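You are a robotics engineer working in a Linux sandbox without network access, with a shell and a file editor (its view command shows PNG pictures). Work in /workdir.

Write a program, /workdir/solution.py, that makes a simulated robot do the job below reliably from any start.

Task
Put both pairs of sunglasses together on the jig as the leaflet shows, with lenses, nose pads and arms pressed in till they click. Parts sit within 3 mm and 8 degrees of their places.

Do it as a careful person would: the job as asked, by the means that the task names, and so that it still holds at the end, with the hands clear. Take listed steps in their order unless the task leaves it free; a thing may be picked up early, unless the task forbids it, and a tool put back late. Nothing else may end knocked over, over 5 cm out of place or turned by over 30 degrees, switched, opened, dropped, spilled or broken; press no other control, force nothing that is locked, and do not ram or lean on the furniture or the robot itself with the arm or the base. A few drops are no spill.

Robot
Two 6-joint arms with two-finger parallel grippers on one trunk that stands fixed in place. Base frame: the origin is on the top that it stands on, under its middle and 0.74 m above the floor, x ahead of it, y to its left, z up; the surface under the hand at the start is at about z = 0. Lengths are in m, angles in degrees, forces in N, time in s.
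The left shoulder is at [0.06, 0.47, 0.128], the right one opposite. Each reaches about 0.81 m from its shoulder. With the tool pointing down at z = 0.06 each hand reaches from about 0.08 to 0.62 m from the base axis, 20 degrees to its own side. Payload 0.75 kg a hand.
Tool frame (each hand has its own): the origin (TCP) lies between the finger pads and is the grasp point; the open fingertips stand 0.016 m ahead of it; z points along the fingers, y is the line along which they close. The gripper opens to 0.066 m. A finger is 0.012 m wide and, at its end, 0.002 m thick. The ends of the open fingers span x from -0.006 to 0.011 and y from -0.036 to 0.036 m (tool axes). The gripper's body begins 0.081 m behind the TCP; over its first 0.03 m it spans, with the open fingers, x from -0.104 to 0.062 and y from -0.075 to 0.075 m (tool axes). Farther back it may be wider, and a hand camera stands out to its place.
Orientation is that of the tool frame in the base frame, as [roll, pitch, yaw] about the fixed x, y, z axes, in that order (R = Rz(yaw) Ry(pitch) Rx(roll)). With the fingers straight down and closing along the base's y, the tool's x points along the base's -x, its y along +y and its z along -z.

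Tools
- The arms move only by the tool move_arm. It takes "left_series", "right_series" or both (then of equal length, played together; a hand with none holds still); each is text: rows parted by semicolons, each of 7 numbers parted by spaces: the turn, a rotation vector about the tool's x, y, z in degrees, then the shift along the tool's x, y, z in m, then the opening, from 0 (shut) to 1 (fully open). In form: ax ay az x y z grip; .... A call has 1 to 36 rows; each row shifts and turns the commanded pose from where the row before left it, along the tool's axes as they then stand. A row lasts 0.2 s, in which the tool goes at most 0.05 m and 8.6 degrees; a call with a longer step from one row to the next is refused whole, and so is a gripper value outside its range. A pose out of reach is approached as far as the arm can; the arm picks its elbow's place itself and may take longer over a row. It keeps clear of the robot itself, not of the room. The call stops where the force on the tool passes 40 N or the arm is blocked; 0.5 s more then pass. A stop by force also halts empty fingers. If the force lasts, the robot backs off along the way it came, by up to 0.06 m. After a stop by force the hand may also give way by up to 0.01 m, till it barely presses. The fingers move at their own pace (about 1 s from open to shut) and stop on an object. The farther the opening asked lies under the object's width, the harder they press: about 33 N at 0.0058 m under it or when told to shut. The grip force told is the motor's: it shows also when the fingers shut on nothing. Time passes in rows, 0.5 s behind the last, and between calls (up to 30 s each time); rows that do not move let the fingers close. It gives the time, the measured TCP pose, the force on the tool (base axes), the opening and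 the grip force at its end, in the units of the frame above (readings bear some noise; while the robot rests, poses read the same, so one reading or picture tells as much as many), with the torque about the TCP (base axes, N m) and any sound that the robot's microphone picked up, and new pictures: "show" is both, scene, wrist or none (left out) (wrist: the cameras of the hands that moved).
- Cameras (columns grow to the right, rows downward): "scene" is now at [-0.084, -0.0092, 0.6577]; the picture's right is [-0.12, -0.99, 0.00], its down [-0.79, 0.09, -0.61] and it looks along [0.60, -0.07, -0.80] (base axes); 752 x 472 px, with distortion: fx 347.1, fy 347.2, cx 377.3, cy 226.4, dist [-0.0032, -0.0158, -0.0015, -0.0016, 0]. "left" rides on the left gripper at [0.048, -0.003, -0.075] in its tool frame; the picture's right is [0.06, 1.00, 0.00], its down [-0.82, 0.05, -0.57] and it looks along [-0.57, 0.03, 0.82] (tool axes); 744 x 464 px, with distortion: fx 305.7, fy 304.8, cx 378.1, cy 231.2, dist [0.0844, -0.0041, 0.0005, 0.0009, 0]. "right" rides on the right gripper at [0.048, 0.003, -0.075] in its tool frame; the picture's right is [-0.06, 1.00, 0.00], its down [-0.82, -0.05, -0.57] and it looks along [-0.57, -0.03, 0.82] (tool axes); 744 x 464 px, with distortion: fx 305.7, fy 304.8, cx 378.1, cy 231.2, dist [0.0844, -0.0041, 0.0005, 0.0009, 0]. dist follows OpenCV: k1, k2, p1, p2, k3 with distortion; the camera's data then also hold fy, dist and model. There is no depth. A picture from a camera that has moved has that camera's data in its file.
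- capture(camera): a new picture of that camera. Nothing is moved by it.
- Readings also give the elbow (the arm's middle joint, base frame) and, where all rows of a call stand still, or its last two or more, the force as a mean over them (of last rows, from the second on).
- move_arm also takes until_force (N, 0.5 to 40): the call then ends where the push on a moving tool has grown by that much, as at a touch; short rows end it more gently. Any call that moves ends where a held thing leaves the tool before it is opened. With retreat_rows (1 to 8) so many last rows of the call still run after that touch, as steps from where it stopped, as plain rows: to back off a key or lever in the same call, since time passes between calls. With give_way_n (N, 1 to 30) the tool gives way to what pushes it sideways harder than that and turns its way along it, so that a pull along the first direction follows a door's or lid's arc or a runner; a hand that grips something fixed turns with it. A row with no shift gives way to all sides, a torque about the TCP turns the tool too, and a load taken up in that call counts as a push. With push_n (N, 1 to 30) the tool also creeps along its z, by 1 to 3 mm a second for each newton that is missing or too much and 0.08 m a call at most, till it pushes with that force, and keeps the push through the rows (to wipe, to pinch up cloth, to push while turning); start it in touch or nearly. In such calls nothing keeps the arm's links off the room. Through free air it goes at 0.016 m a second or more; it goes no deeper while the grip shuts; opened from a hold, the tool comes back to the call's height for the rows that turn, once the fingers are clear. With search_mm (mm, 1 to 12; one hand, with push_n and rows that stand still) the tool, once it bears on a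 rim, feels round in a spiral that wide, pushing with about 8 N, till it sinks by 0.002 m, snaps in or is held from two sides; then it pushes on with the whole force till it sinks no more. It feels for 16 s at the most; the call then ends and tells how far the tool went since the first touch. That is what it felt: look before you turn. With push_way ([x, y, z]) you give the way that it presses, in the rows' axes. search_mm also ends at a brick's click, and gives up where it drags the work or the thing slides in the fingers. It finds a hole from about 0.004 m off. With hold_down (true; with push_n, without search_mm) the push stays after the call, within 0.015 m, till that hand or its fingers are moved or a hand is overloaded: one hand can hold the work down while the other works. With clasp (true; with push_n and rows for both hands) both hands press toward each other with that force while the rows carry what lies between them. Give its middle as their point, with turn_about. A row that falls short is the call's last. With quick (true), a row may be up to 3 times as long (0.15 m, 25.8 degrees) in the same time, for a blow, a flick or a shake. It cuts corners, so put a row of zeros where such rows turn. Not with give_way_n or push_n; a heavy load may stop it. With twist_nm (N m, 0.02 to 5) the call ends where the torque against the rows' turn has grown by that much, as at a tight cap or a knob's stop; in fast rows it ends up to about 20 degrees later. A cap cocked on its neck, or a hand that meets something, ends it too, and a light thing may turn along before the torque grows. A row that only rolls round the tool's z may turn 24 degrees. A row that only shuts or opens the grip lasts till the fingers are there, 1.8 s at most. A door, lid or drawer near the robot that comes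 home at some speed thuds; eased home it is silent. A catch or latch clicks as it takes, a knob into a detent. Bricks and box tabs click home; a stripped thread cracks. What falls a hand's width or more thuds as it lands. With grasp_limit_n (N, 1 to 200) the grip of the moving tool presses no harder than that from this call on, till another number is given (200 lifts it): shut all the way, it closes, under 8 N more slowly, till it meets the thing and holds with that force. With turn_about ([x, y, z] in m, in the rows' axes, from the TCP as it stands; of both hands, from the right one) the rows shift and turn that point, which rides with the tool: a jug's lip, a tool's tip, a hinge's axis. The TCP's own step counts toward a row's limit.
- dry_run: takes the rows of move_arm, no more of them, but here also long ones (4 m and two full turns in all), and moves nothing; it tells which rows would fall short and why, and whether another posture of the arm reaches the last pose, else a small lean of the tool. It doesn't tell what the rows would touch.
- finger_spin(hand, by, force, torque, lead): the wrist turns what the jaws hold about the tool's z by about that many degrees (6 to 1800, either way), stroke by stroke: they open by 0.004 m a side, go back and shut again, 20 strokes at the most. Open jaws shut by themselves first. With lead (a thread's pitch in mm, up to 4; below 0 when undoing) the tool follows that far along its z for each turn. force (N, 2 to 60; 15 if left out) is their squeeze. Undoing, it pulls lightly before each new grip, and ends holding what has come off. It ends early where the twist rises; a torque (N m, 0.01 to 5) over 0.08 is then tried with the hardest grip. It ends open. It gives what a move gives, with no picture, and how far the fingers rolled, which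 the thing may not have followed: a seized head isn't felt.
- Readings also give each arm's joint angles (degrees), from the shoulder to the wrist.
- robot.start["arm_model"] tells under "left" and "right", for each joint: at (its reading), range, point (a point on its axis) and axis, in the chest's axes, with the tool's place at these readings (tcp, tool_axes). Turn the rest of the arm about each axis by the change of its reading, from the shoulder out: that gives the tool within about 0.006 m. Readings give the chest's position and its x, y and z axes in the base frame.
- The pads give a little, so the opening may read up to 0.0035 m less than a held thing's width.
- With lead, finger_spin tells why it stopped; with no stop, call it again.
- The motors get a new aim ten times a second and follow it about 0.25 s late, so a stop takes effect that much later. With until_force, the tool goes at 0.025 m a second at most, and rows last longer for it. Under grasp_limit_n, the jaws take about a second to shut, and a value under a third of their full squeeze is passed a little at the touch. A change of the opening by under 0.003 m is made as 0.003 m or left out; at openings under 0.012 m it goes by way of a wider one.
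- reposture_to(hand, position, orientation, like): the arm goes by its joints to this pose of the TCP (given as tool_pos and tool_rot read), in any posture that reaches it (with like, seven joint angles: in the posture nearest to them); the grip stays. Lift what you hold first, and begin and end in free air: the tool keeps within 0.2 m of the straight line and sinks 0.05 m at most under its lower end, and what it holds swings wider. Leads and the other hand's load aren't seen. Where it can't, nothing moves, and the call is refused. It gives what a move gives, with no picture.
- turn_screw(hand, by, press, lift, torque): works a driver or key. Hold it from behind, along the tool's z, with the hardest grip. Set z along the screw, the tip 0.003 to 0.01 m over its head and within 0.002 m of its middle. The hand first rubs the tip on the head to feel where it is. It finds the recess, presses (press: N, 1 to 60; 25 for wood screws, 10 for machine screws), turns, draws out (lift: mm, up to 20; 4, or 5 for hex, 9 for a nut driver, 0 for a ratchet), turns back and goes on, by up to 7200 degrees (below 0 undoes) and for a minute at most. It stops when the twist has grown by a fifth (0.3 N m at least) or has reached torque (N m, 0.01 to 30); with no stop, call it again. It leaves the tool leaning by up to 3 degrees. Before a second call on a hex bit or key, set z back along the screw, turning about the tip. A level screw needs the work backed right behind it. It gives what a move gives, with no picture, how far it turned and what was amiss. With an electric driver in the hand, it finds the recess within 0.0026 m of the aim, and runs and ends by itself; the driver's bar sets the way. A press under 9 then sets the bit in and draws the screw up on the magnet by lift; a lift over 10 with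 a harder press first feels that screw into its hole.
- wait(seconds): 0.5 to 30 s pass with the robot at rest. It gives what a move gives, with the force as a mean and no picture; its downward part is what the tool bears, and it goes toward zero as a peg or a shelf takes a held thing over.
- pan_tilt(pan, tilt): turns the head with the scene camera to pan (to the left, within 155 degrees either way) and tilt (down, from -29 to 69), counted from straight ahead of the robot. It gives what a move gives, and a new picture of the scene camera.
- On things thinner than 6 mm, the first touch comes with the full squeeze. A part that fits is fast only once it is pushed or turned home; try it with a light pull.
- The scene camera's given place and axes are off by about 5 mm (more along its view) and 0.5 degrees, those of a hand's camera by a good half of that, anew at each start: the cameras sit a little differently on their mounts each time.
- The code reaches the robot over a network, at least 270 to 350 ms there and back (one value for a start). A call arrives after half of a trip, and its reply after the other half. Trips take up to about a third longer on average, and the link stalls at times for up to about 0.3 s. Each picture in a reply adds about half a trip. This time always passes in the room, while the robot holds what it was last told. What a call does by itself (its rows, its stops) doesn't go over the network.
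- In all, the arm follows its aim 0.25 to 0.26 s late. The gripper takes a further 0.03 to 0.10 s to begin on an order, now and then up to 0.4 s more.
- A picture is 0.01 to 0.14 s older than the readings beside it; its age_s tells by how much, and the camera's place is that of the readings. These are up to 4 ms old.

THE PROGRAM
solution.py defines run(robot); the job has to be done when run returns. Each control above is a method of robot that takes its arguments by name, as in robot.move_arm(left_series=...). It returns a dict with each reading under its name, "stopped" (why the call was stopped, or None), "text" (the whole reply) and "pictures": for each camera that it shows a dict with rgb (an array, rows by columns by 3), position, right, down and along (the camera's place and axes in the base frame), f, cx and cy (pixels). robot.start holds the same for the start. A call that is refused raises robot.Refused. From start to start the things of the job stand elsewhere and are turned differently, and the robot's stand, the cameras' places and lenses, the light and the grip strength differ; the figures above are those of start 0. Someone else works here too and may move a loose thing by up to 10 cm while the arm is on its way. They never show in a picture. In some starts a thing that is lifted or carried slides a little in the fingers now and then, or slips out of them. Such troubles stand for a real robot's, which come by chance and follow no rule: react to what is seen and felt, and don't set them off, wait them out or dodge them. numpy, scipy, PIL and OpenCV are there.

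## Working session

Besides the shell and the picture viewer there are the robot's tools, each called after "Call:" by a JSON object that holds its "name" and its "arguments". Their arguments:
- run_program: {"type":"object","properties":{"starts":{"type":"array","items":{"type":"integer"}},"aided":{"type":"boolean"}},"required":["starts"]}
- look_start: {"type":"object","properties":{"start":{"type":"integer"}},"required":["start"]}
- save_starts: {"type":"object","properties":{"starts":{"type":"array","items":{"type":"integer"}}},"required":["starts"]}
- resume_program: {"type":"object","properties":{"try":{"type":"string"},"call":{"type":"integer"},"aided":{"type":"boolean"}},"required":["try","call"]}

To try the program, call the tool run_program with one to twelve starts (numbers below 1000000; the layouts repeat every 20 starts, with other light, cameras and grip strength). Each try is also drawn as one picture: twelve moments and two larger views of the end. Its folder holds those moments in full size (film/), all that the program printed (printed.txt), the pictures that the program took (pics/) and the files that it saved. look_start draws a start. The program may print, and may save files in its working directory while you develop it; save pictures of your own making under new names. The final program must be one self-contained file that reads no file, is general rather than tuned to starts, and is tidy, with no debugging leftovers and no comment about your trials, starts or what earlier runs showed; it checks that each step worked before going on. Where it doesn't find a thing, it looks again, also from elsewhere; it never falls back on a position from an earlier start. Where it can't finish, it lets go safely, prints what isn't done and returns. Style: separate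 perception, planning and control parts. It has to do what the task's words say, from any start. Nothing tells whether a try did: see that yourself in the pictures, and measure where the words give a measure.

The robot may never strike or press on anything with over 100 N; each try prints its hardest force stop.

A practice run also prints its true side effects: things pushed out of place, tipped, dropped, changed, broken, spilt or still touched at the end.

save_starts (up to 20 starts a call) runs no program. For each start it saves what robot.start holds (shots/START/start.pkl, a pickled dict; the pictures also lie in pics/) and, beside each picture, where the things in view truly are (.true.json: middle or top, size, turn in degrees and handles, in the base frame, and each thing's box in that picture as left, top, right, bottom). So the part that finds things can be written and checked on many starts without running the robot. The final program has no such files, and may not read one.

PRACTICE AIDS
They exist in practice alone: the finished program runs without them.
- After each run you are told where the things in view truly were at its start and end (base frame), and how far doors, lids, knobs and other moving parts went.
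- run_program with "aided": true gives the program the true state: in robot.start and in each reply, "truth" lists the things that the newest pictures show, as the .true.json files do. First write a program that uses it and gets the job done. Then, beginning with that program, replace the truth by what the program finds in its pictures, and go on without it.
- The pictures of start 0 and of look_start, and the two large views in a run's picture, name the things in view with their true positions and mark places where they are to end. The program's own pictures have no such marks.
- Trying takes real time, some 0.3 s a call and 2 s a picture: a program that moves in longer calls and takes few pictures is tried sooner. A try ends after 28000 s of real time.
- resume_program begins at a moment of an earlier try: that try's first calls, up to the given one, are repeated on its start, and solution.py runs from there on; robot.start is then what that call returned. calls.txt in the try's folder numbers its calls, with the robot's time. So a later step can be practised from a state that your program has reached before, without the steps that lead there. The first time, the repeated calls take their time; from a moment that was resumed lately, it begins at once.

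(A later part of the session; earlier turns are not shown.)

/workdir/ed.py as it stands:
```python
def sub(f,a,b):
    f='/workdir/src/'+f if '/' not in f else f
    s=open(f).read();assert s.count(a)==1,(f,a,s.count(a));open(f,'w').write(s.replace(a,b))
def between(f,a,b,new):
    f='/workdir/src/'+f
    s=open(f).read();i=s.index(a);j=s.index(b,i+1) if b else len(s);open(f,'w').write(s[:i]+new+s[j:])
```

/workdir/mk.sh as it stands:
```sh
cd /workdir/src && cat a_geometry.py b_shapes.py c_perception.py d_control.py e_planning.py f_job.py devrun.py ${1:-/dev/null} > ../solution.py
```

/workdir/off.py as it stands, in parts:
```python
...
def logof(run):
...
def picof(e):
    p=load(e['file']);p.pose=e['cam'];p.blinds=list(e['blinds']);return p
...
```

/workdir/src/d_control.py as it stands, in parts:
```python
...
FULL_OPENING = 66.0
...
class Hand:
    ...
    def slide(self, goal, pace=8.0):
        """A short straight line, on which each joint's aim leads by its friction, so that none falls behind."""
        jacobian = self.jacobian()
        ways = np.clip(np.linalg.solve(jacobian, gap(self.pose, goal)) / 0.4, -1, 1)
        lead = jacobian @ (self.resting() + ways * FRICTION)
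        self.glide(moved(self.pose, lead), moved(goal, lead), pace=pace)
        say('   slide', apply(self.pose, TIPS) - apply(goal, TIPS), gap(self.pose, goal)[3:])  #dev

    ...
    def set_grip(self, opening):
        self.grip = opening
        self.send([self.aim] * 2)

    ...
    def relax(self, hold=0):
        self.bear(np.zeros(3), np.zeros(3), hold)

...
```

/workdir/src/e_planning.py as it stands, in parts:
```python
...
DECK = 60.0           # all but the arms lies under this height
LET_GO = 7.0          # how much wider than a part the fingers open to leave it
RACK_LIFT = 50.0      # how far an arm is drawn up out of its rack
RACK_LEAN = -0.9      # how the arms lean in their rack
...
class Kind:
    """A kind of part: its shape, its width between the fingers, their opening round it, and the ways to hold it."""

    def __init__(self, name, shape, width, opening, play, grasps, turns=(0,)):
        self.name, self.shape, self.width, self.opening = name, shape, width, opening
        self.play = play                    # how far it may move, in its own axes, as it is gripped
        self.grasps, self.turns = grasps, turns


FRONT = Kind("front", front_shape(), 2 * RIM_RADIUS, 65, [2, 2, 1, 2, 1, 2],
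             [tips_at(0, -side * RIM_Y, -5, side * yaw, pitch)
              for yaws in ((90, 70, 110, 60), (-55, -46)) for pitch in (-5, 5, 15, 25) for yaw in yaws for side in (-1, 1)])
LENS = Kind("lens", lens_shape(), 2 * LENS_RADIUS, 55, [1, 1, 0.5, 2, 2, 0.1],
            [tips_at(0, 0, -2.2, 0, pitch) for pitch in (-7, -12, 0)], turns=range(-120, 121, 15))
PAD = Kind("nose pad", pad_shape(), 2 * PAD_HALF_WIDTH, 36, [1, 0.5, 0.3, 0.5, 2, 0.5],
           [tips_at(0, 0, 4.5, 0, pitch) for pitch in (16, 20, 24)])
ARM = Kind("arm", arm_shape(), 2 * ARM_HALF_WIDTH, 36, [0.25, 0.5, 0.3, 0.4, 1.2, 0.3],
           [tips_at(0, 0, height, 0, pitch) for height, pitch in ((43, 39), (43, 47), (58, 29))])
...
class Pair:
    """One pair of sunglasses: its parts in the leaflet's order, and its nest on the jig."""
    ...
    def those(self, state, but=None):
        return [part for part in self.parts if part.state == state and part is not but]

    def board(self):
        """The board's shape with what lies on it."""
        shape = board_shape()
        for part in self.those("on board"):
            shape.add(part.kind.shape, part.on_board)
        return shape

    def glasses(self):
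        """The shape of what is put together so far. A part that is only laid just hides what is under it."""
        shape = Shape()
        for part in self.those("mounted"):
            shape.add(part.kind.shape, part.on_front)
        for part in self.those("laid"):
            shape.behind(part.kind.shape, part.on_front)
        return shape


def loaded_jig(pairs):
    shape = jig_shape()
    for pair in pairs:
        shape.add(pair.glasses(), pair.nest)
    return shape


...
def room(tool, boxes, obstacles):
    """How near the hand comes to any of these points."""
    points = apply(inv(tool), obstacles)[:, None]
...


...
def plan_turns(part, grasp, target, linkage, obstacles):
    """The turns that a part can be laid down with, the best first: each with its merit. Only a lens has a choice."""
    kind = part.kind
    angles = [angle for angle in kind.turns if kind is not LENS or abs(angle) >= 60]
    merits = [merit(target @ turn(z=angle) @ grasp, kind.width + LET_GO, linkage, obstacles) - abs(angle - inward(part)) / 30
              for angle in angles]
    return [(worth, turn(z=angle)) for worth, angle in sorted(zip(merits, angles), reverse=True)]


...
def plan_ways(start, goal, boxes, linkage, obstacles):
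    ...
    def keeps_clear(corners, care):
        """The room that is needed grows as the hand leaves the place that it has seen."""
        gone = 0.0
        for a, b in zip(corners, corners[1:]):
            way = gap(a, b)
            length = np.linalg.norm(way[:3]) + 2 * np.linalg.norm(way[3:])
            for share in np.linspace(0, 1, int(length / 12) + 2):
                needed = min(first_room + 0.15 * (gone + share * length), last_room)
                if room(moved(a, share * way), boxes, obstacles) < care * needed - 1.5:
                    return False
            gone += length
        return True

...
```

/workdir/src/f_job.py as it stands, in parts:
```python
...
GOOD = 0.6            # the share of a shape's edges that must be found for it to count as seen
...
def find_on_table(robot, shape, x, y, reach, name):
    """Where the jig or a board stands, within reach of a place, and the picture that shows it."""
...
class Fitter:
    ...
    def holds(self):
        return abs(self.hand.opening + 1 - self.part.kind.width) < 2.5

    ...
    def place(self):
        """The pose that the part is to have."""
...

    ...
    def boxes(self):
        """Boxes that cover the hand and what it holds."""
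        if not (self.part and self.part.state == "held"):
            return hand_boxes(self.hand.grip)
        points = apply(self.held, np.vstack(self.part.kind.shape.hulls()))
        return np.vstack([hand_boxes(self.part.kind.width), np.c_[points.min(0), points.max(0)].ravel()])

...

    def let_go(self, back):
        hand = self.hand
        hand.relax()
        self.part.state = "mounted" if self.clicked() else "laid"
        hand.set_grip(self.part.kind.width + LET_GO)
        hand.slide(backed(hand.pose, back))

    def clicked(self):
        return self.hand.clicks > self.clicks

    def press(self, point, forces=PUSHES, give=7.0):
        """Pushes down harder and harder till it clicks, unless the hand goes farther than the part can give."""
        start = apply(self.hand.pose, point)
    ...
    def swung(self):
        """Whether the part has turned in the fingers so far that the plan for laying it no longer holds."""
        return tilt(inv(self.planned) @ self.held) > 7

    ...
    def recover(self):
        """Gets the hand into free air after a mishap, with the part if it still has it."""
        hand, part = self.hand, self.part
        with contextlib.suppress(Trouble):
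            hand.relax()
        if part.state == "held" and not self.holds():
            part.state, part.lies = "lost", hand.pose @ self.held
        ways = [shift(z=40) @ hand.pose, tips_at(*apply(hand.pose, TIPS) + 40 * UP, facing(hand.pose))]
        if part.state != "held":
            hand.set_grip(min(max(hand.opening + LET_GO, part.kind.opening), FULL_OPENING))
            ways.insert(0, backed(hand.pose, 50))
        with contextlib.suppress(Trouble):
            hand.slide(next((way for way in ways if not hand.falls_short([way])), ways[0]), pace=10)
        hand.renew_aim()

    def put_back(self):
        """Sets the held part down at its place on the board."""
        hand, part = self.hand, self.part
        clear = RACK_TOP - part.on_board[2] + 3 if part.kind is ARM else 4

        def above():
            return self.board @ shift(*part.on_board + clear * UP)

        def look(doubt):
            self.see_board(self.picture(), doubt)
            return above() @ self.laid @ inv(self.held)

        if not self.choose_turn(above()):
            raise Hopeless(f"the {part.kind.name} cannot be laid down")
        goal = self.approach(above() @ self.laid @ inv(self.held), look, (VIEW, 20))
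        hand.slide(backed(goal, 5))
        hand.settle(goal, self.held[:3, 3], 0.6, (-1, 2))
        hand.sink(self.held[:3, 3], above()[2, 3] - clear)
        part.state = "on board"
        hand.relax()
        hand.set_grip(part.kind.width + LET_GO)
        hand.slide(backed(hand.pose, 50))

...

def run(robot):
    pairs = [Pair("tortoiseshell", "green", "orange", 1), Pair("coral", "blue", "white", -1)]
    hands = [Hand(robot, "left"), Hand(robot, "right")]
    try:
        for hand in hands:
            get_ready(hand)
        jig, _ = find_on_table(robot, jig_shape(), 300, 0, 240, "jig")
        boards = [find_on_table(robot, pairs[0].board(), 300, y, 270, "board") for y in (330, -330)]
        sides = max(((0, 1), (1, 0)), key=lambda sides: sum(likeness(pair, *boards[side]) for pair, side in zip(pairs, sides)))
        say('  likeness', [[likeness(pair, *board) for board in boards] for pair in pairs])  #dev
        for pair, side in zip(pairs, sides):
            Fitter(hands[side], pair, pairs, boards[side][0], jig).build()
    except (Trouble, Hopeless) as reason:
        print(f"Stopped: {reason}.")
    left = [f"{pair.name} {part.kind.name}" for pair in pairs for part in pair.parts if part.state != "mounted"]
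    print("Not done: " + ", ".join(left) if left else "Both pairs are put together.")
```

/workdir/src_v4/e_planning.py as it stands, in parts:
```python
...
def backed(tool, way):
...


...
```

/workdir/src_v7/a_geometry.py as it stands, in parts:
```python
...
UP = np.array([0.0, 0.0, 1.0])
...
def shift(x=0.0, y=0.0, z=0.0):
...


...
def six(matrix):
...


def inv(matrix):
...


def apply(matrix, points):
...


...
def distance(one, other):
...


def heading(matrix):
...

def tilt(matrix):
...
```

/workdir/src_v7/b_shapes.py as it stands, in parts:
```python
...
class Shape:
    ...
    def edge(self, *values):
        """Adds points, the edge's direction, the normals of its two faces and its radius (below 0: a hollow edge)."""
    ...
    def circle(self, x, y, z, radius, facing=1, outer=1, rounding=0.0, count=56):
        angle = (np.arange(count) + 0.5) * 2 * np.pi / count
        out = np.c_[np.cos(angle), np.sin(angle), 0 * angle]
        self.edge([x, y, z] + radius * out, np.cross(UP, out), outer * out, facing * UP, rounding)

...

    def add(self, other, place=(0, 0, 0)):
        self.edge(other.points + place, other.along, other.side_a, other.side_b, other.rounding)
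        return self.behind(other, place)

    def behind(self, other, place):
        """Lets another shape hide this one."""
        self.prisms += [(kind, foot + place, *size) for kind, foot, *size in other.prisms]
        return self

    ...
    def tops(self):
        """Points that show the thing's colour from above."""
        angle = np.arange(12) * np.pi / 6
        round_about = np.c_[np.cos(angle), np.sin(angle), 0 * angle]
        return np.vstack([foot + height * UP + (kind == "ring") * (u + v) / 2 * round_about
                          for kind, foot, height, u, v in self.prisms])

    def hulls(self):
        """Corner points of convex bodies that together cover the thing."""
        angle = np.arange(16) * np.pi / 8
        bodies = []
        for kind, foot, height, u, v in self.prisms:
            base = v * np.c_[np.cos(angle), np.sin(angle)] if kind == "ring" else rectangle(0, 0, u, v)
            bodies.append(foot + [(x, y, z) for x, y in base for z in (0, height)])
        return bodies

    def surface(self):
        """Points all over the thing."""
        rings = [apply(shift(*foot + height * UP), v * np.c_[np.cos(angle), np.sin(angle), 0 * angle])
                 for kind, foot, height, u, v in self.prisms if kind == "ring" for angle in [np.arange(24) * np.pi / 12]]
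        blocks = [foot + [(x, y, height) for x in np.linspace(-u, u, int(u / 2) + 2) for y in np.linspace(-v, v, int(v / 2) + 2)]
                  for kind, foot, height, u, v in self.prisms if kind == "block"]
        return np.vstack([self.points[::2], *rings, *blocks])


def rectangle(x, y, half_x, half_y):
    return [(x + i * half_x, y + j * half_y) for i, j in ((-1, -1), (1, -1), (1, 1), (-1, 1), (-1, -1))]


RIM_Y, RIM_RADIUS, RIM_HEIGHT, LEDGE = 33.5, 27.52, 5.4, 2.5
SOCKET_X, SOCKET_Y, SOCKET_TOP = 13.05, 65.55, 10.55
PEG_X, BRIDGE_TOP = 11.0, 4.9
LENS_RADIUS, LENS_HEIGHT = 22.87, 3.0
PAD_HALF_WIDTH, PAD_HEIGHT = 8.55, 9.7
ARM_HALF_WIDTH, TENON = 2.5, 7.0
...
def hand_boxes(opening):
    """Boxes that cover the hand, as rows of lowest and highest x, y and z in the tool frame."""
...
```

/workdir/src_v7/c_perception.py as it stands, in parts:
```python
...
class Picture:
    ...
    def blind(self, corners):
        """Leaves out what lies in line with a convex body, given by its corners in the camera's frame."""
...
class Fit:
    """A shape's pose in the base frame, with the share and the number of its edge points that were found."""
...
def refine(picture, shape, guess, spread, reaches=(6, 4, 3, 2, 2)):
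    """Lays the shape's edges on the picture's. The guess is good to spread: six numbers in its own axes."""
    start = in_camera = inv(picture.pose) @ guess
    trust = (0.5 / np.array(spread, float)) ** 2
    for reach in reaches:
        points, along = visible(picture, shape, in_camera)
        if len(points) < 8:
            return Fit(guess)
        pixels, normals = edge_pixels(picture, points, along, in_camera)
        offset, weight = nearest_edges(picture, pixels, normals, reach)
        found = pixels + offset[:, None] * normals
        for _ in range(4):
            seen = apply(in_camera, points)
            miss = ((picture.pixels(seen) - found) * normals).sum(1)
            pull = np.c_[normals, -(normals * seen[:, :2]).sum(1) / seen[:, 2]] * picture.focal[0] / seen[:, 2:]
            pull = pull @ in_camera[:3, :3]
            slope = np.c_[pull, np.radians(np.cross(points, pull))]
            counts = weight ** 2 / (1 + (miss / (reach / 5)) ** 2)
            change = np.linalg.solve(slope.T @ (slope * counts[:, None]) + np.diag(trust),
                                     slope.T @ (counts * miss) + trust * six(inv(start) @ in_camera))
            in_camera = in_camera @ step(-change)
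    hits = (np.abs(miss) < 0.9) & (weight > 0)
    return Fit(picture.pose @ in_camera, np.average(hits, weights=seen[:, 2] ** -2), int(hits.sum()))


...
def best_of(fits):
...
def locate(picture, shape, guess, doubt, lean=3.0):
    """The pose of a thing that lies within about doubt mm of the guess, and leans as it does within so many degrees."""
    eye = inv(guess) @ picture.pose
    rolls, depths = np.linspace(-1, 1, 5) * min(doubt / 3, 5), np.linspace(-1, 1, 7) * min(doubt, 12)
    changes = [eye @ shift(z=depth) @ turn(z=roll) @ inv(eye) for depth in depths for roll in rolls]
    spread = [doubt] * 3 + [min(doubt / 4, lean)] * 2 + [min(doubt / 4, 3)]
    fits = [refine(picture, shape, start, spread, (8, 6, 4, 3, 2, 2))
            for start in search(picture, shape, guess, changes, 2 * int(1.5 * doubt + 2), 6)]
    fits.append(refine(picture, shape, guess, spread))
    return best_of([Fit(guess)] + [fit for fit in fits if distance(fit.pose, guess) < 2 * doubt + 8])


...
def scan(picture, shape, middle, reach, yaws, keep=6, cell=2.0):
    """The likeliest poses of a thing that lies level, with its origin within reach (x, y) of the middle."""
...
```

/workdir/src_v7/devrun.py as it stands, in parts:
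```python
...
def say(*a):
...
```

View /workdir/pics/a.png

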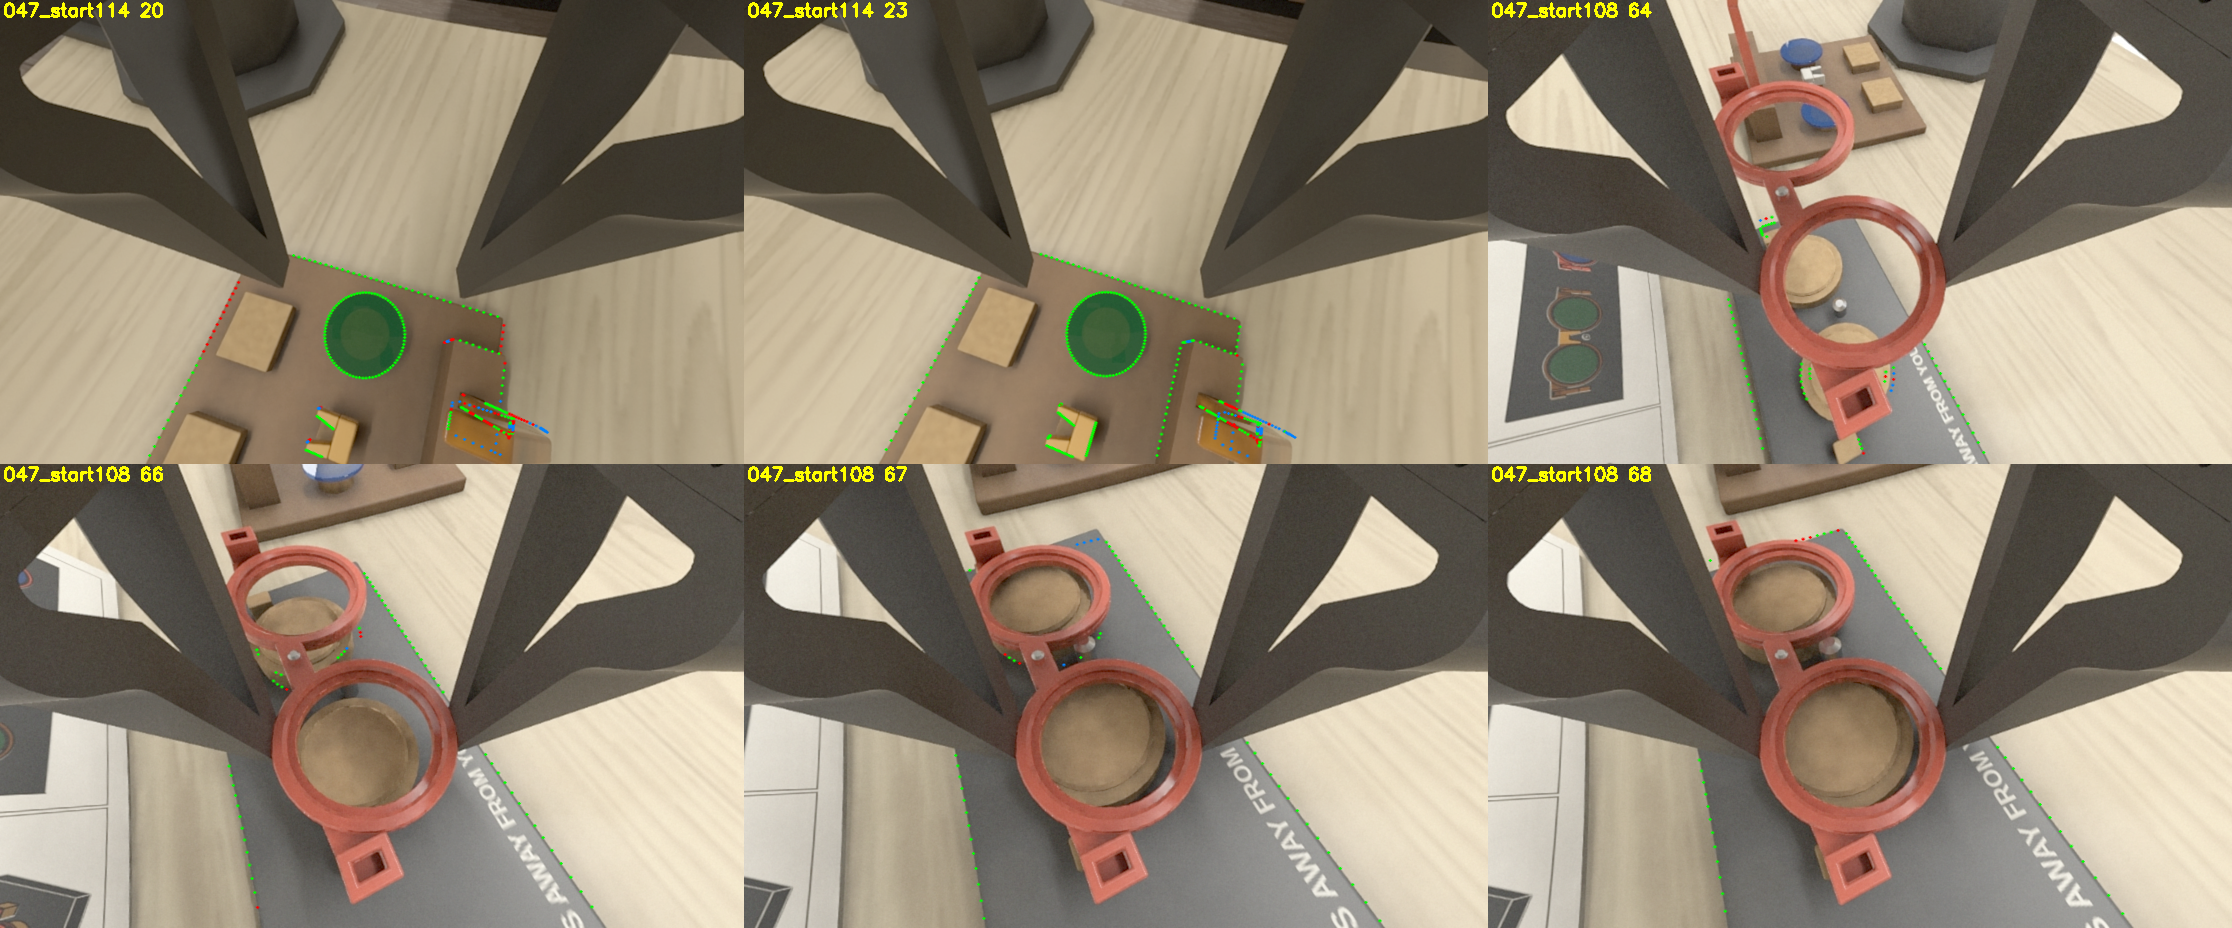

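```bash
cd /workdir && cat > /tmp/e4.py <<'EOF'
from ed import *
F='f_job.py'
between('b_shapes.py','    def hulls(self)','    def surface','''    def hulls(self):
        """Corner points of convex bodies that together cover the thing."""
        round_about, bodies = spokes(24), []
        for kind, foot, height, u, v in self.prisms:
            if kind == "block":
                bases = [np.c_[rectangle(0, 0, u, v), np.zeros(5)]]
            elif u < 0:
                bases = [v * round_about]
            else:
                bases = [np.vstack([r * round_about[[k - 2, k - 1, k]] for r in (u, v)]) for k in range(0, 24, 2)]
            bodies += [foot + np.vstack([base, base + height * UP]) for base in bases]
        return bodies

''')
between('b_shapes.py','    def surface','def rectangle','''    def surface(self):
        """Points all over the thing."""
        points = [self.points[::2]]
        for kind, foot, height, u, v in self.prisms:
            grid = itertools.product(*(np.linspace(-half, half, int(abs(half) / 2) + 2) for half in (u, v)), [0])
            points.append(foot + height * UP + (v * spokes(24) if kind == "ring" else list(grid)))
        return np.vstack(points)


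def spokes(count):
    """Level directions all round."""
    angle = (np.arange(count) + 0.5) * 2 * np.pi / count
    return np.c_[np.cos(angle), np.sin(angle), 0 * angle]


''')
between('b_shapes.py','        angle = np.arange(12) * np.pi / 6','    def hulls','''        return np.vstack([foot + height * UP + (kind == "ring") * (u + v) / 2 * spokes(12)
                          for kind, foot, height, u, v in self.prisms])

''')
sub('b_shapes.py','''        angle = (np.arange(count) + 0.5) * 2 * np.pi / count
        out = np.c_[np.cos(angle), np.sin(angle), 0 * angle]
''','''        out = spokes(count)
''')
between('b_shapes.py','    def add(self','    def behind','''    def add(self, other, place=(0, 0, 0), below=np.inf):
        """Adds another shape, with its edges up to some height."""
        low = other.points[:, 2] < below
        self.edge(other.points[low] + place, other.along[low], other.side_a[low], other.side_b[low], other.rounding[low])
        return self.behind(other, place)

''')
sub('e_planning.py','shape.add(part.kind.shape, part.on_board)','shape.add(part.kind.shape, part.on_board, STEADY)')
sub('e_planning.py','shape.add(part.kind.shape, part.on_front)','shape.add(part.kind.shape, part.on_front, STEADY)')
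sub('e_planning.py','LET_GO = 7.0          # how much wider than a part the fingers open to leave it\n','STEADY = 65.0         # above this height an arm that leans a little is too far off to go by\n')
sub('e_planning.py','''its width between the fingers, their opening round it, and the ways to hold it."""

    def __init__(self, name, shape, width, opening, play, grasps, turns=(0,)):
        self.name, self.shape, self.width, self.opening = name, shape, width, opening
''','''its width between the fingers, and the ways to hold it."""

    def __init__(self, name, shape, width, opening, release, play, grasps, turns=(0,)):
        self.name, self.shape, self.width = name, shape, width
        self.opening, self.release = opening, release       # how far the fingers open to take it, and to leave it
''')
sub('e_planning.py','2 * RIM_RADIUS, 65,','2 * RIM_RADIUS, 65, 62,')
sub('e_planning.py','2 * LENS_RADIUS, 55,','2 * LENS_RADIUS, 55, 52.7,')
sub('e_planning.py','2 * PAD_HALF_WIDTH, 36,','2 * PAD_HALF_WIDTH, 36, 24,')
sub('e_planning.py','2 * ARM_HALF_WIDTH, 36,','2 * ARM_HALF_WIDTH, 36, 18,')
sub('e_planning.py','kind.width + LET_GO','kind.release')
sub('e_planning.py','''        for a, b in zip(corners, corners[1:]):''','''        for leg, (a, b) in enumerate(zip(corners, corners[1:])):''')
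sub('e_planning.py','min(first_room + 0.15 * (gone + share * length), last_room)','min(max(first_room + 0.15 * (gone + share * length), 8 * np.sign(leg)), last_room)')
sub('c_perception.py','weights=seen[:, 2] ** -2)','weights=np.maximum(seen[:, 2], 100) ** -2)')
sub('c_perception.py','''    return best_of([Fit(guess)] + [fit for fit in fits if distance(fit.pose, guess) < 2 * doubt + 8])''','''    fits = [Fit(guess)] + [fit for fit in fits if distance(fit.pose, guess) < 2 * doubt + 8]
    return max(fits, key=lambda fit: fit.count * fit.share * (1 - 0.02 * distance(fit.pose, guess) / doubt))''')
sub(F,'''            return hand_boxes(self.hand.grip)
''','''            return np.vstack([hand_boxes(self.hand.grip), hand_boxes(0)])
''')
sub(F,'"""Boxes that cover the hand and what it holds."""','"""Boxes that cover the hand, and what it holds or else the gap between its fingers."""')
between(F,'    def let_go','    def clicked','''    def let_go(self, back):
        """Opens the fingers and draws them back: at least so far, and till no arm is left between them."""
        hand, part = self.hand, self.part
        hand.relax()
        part.state = "mounted" if self.clicked() else "laid"
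        hand.set_grip(part.kind.release)
        hook = apply(self.place(), ARM.shape.points)
        while part.kind is ARM and room(backed(hand.pose, back), hand_boxes(0), hook) < 12:
            back += 10
        hand.slide(backed(hand.pose, back))

''')
sub(F,'min(max(hand.opening + LET_GO, part.kind.opening), FULL_OPENING)','min(max(hand.opening + 7, part.kind.release), FULL_OPENING)')
sub(F,'hand.set_grip(part.kind.width + LET_GO)','hand.set_grip(part.kind.release)')
sub(F,'return tilt(inv(self.planned) @ self.held) > 7','return tilt(inv(self.planned) @ self.held) > 9')
sub(F,'''def run(robot):''','''def inspect(robot, pairs, jig):
    """A last look from the head. Gives the pairs that do not sit on their nests."""
    jig, picture = find_on_table(robot, loaded_jig(pairs), *jig[:2, 3], 60, "jig")
    astray = []
    for pair in pairs:
        if pair.those("mounted"):
            nest = jig @ shift(*pair.nest)
            fit = best_of([refine(picture, pair.glasses(), start, [8, 8, 0.1, 0.1, 0.1, 4], (4, 3, 2, 2))
                           for start in scan(picture, pair.glasses(), nest[:3, 3], (40, 40), heading(nest) + np.arange(-12, 13, 4))])
            say('inspect', pair.name, '%.2f' % fit.share, fit.count, six(inv(nest) @ fit.pose))  #dev
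            if fit.share < GOOD - 0.1 or distance(fit.pose, nest) > 3:
                astray.append(pair)
    return astray


def run(robot):''')
sub(F,'''    except (Trouble, Hopeless) as reason:
        print(f"Stopped''','''        for pair in inspect(robot, pairs, jig):
            print(f"The {pair.name} pair does not sit on its nest.")
    except (Trouble, Hopeless) as reason:
        print(f"Stopped''')
EOF
PYTHONPATH=/workdir python /tmp/e4.py && grep -n LET_GO src/*.py; sh mk.sh && python mock.py 9; grep -c way /tmp/mock/dev.txt; tail -4 /tmp/mock/dev.txt
cat > /tmp/v.py <<'EOF'
for _f in ['a_geometry','b_shapes','c_perception','d_control','e_planning','dev']: exec(open(f'/workdir/src/{_f}.py').read())
exec(open('/workdir/off.py').read())
import time
L=logof('047_start108');ims=[]
for n in (64,65,66,67,68,69):
    e=[e for e in L if e['n']==n and e['name']=='jig'][0];h=[x for x in L if x['n']<=n and x['name']=='held'][-1]
    p=picof(e);p.blinds=p.blinds[:4];held=inv(h['tool'])@h['pose']
    for b in FRONT.shape.hulls(): p.blind(apply(inv(p.pose)@e['tool']@held,b))
    g=e['guess'] if n==64 else last;t=time.time()
    f=locate(p,e['shape'],g,{64:15,65:6,66:6}.get(n,4),{64:2.25,65:.36,66:.36}.get(n,.09));last=f.pose
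    print(n,'%.2f'%f.share,f.count,six(inv(g)@f.pose),'vs old',six(inv(e['pose'])@f.pose),'%.1fs'%(time.time()-t))
L=logof('047_start114')
for n in (20,23):
    e=[e for e in L if e['n']==n][0];pr=Pair('t',0,0,1);pr.parts[0].state=pr.parts[1].state='mounted'
    f=locate(picof(e),pr.board(),e['guess'],15,2.25);print(n,f.share,f.count,six(inv(e['guess'])@f.pose))
EOF
python /tmp/v.py
```

```text
The coral pair does not sit on its nest.
Both pairs are put together.
calls 410 time 789
0
   -> mounted 786.1
  jig 0.55 [300.26 -98.54  -1.04  -0.21  -2.43  -0.23]
inspect tortoiseshell 0.52 390 [-1.44 -0.26  0.06  0.21  2.38 -0.05]
inspect coral 0.49 389 [-0.05  0.61 -0.01  0.31  2.44  4.07]
64 0.83 144 [ 4.06 -0.17  3.74  0.31 -0.09 -0.03] vs old [-2.55 -0.9  -6.38  0.7   4.87  0.09] 1.1s
65 0.92 148 [ 2.17 -3.81 -1.81 -0.52  0.19 -0.37] vs old [-1.23 -3.86 -3.23  0.69  4.67 -0.24] 1.1s
66 0.84 153 [ 2.59 -2.99 -0.36 -0.33 -0.14 -0.4 ] vs old [ 0.26 -4.65 -0.79  0.2   5.05 -0.09] 1.2s
67 0.81 77 [ 1.16 -1.22 -0.01 -0.01  0.03 -0.2 ] vs old [ 0.48 -4.64 -0.76  0.16  5.08 -0.1 ] 1.1s
68 0.85 77 [ 0.13 -0.17  0.31  0.01  0.03 -0.02] vs old [ 0.52  3.5  -0.75  0.14  5.1  -0.09] 1.0s
69 0.85 135 [-0.21  0.26  0.14 -0.04 -0.17  0.05] vs old [ 0.45  3.23 -0.82 -0.02  4.61 -0.01] 1.0s
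20 0.9147567898111126 231 [-3.58  7.32  0.69  1.41 -2.2   0.76]
23 0.8831207744843136 250 [-5.09 10.76 -2.1   1.87 -0.3  -0.37]
```

```bash
cd /workdir && ls && wc -l src/*.py solution.py && cat mk.sh && ls runs | tail -12
```

```text
ba.py
ba_board.py
ba_jig.py
board.pkl
board2.pkl
body.py
bun.py
clear.py
col.py
ed.py
fing.pkl
fing.py
fing2.py
geo.py
hyst.npy
jig.pkl
kin.py
lay.pkl
lib0.py
lib1.py
mk.sh
mock.py
mont.py
off.py
par.pkl
par2.pkl
pics
plot.py
rep.py
restfit.py
runs
sec.sh
shots
solution.py
src
src_v1
src_v2
src_v3
src_v4
src_v5
src_v6
src_v7
start0
t.py
t2.py
t3.py
t4.py
t5.py
tab.py
tr.py
tr2.py
w.py
w1.py
zoom.py
    94 src/a_geometry.py
   286 src/b_shapes.py
   218 src/c_perception.py
   268 src/d_control.py
    12 src/dev.py
    40 src/devrun.py
   191 src/e_planning.py
    20 src/exp.py
   688 src/f_job.py
  1785 solution.py
  3602 total
cd /workdir/src && cat a_geometry.py b_shapes.py c_perception.py d_control.py e_planning.py f_job.py devrun.py ${1:-/dev/null} > ../solution.py
045_start111
045_start112
045_start114
046_start114
047_start103
047_start104
047_start108
047_start109
047_start113
047_start114
047_start118
047_start119
```

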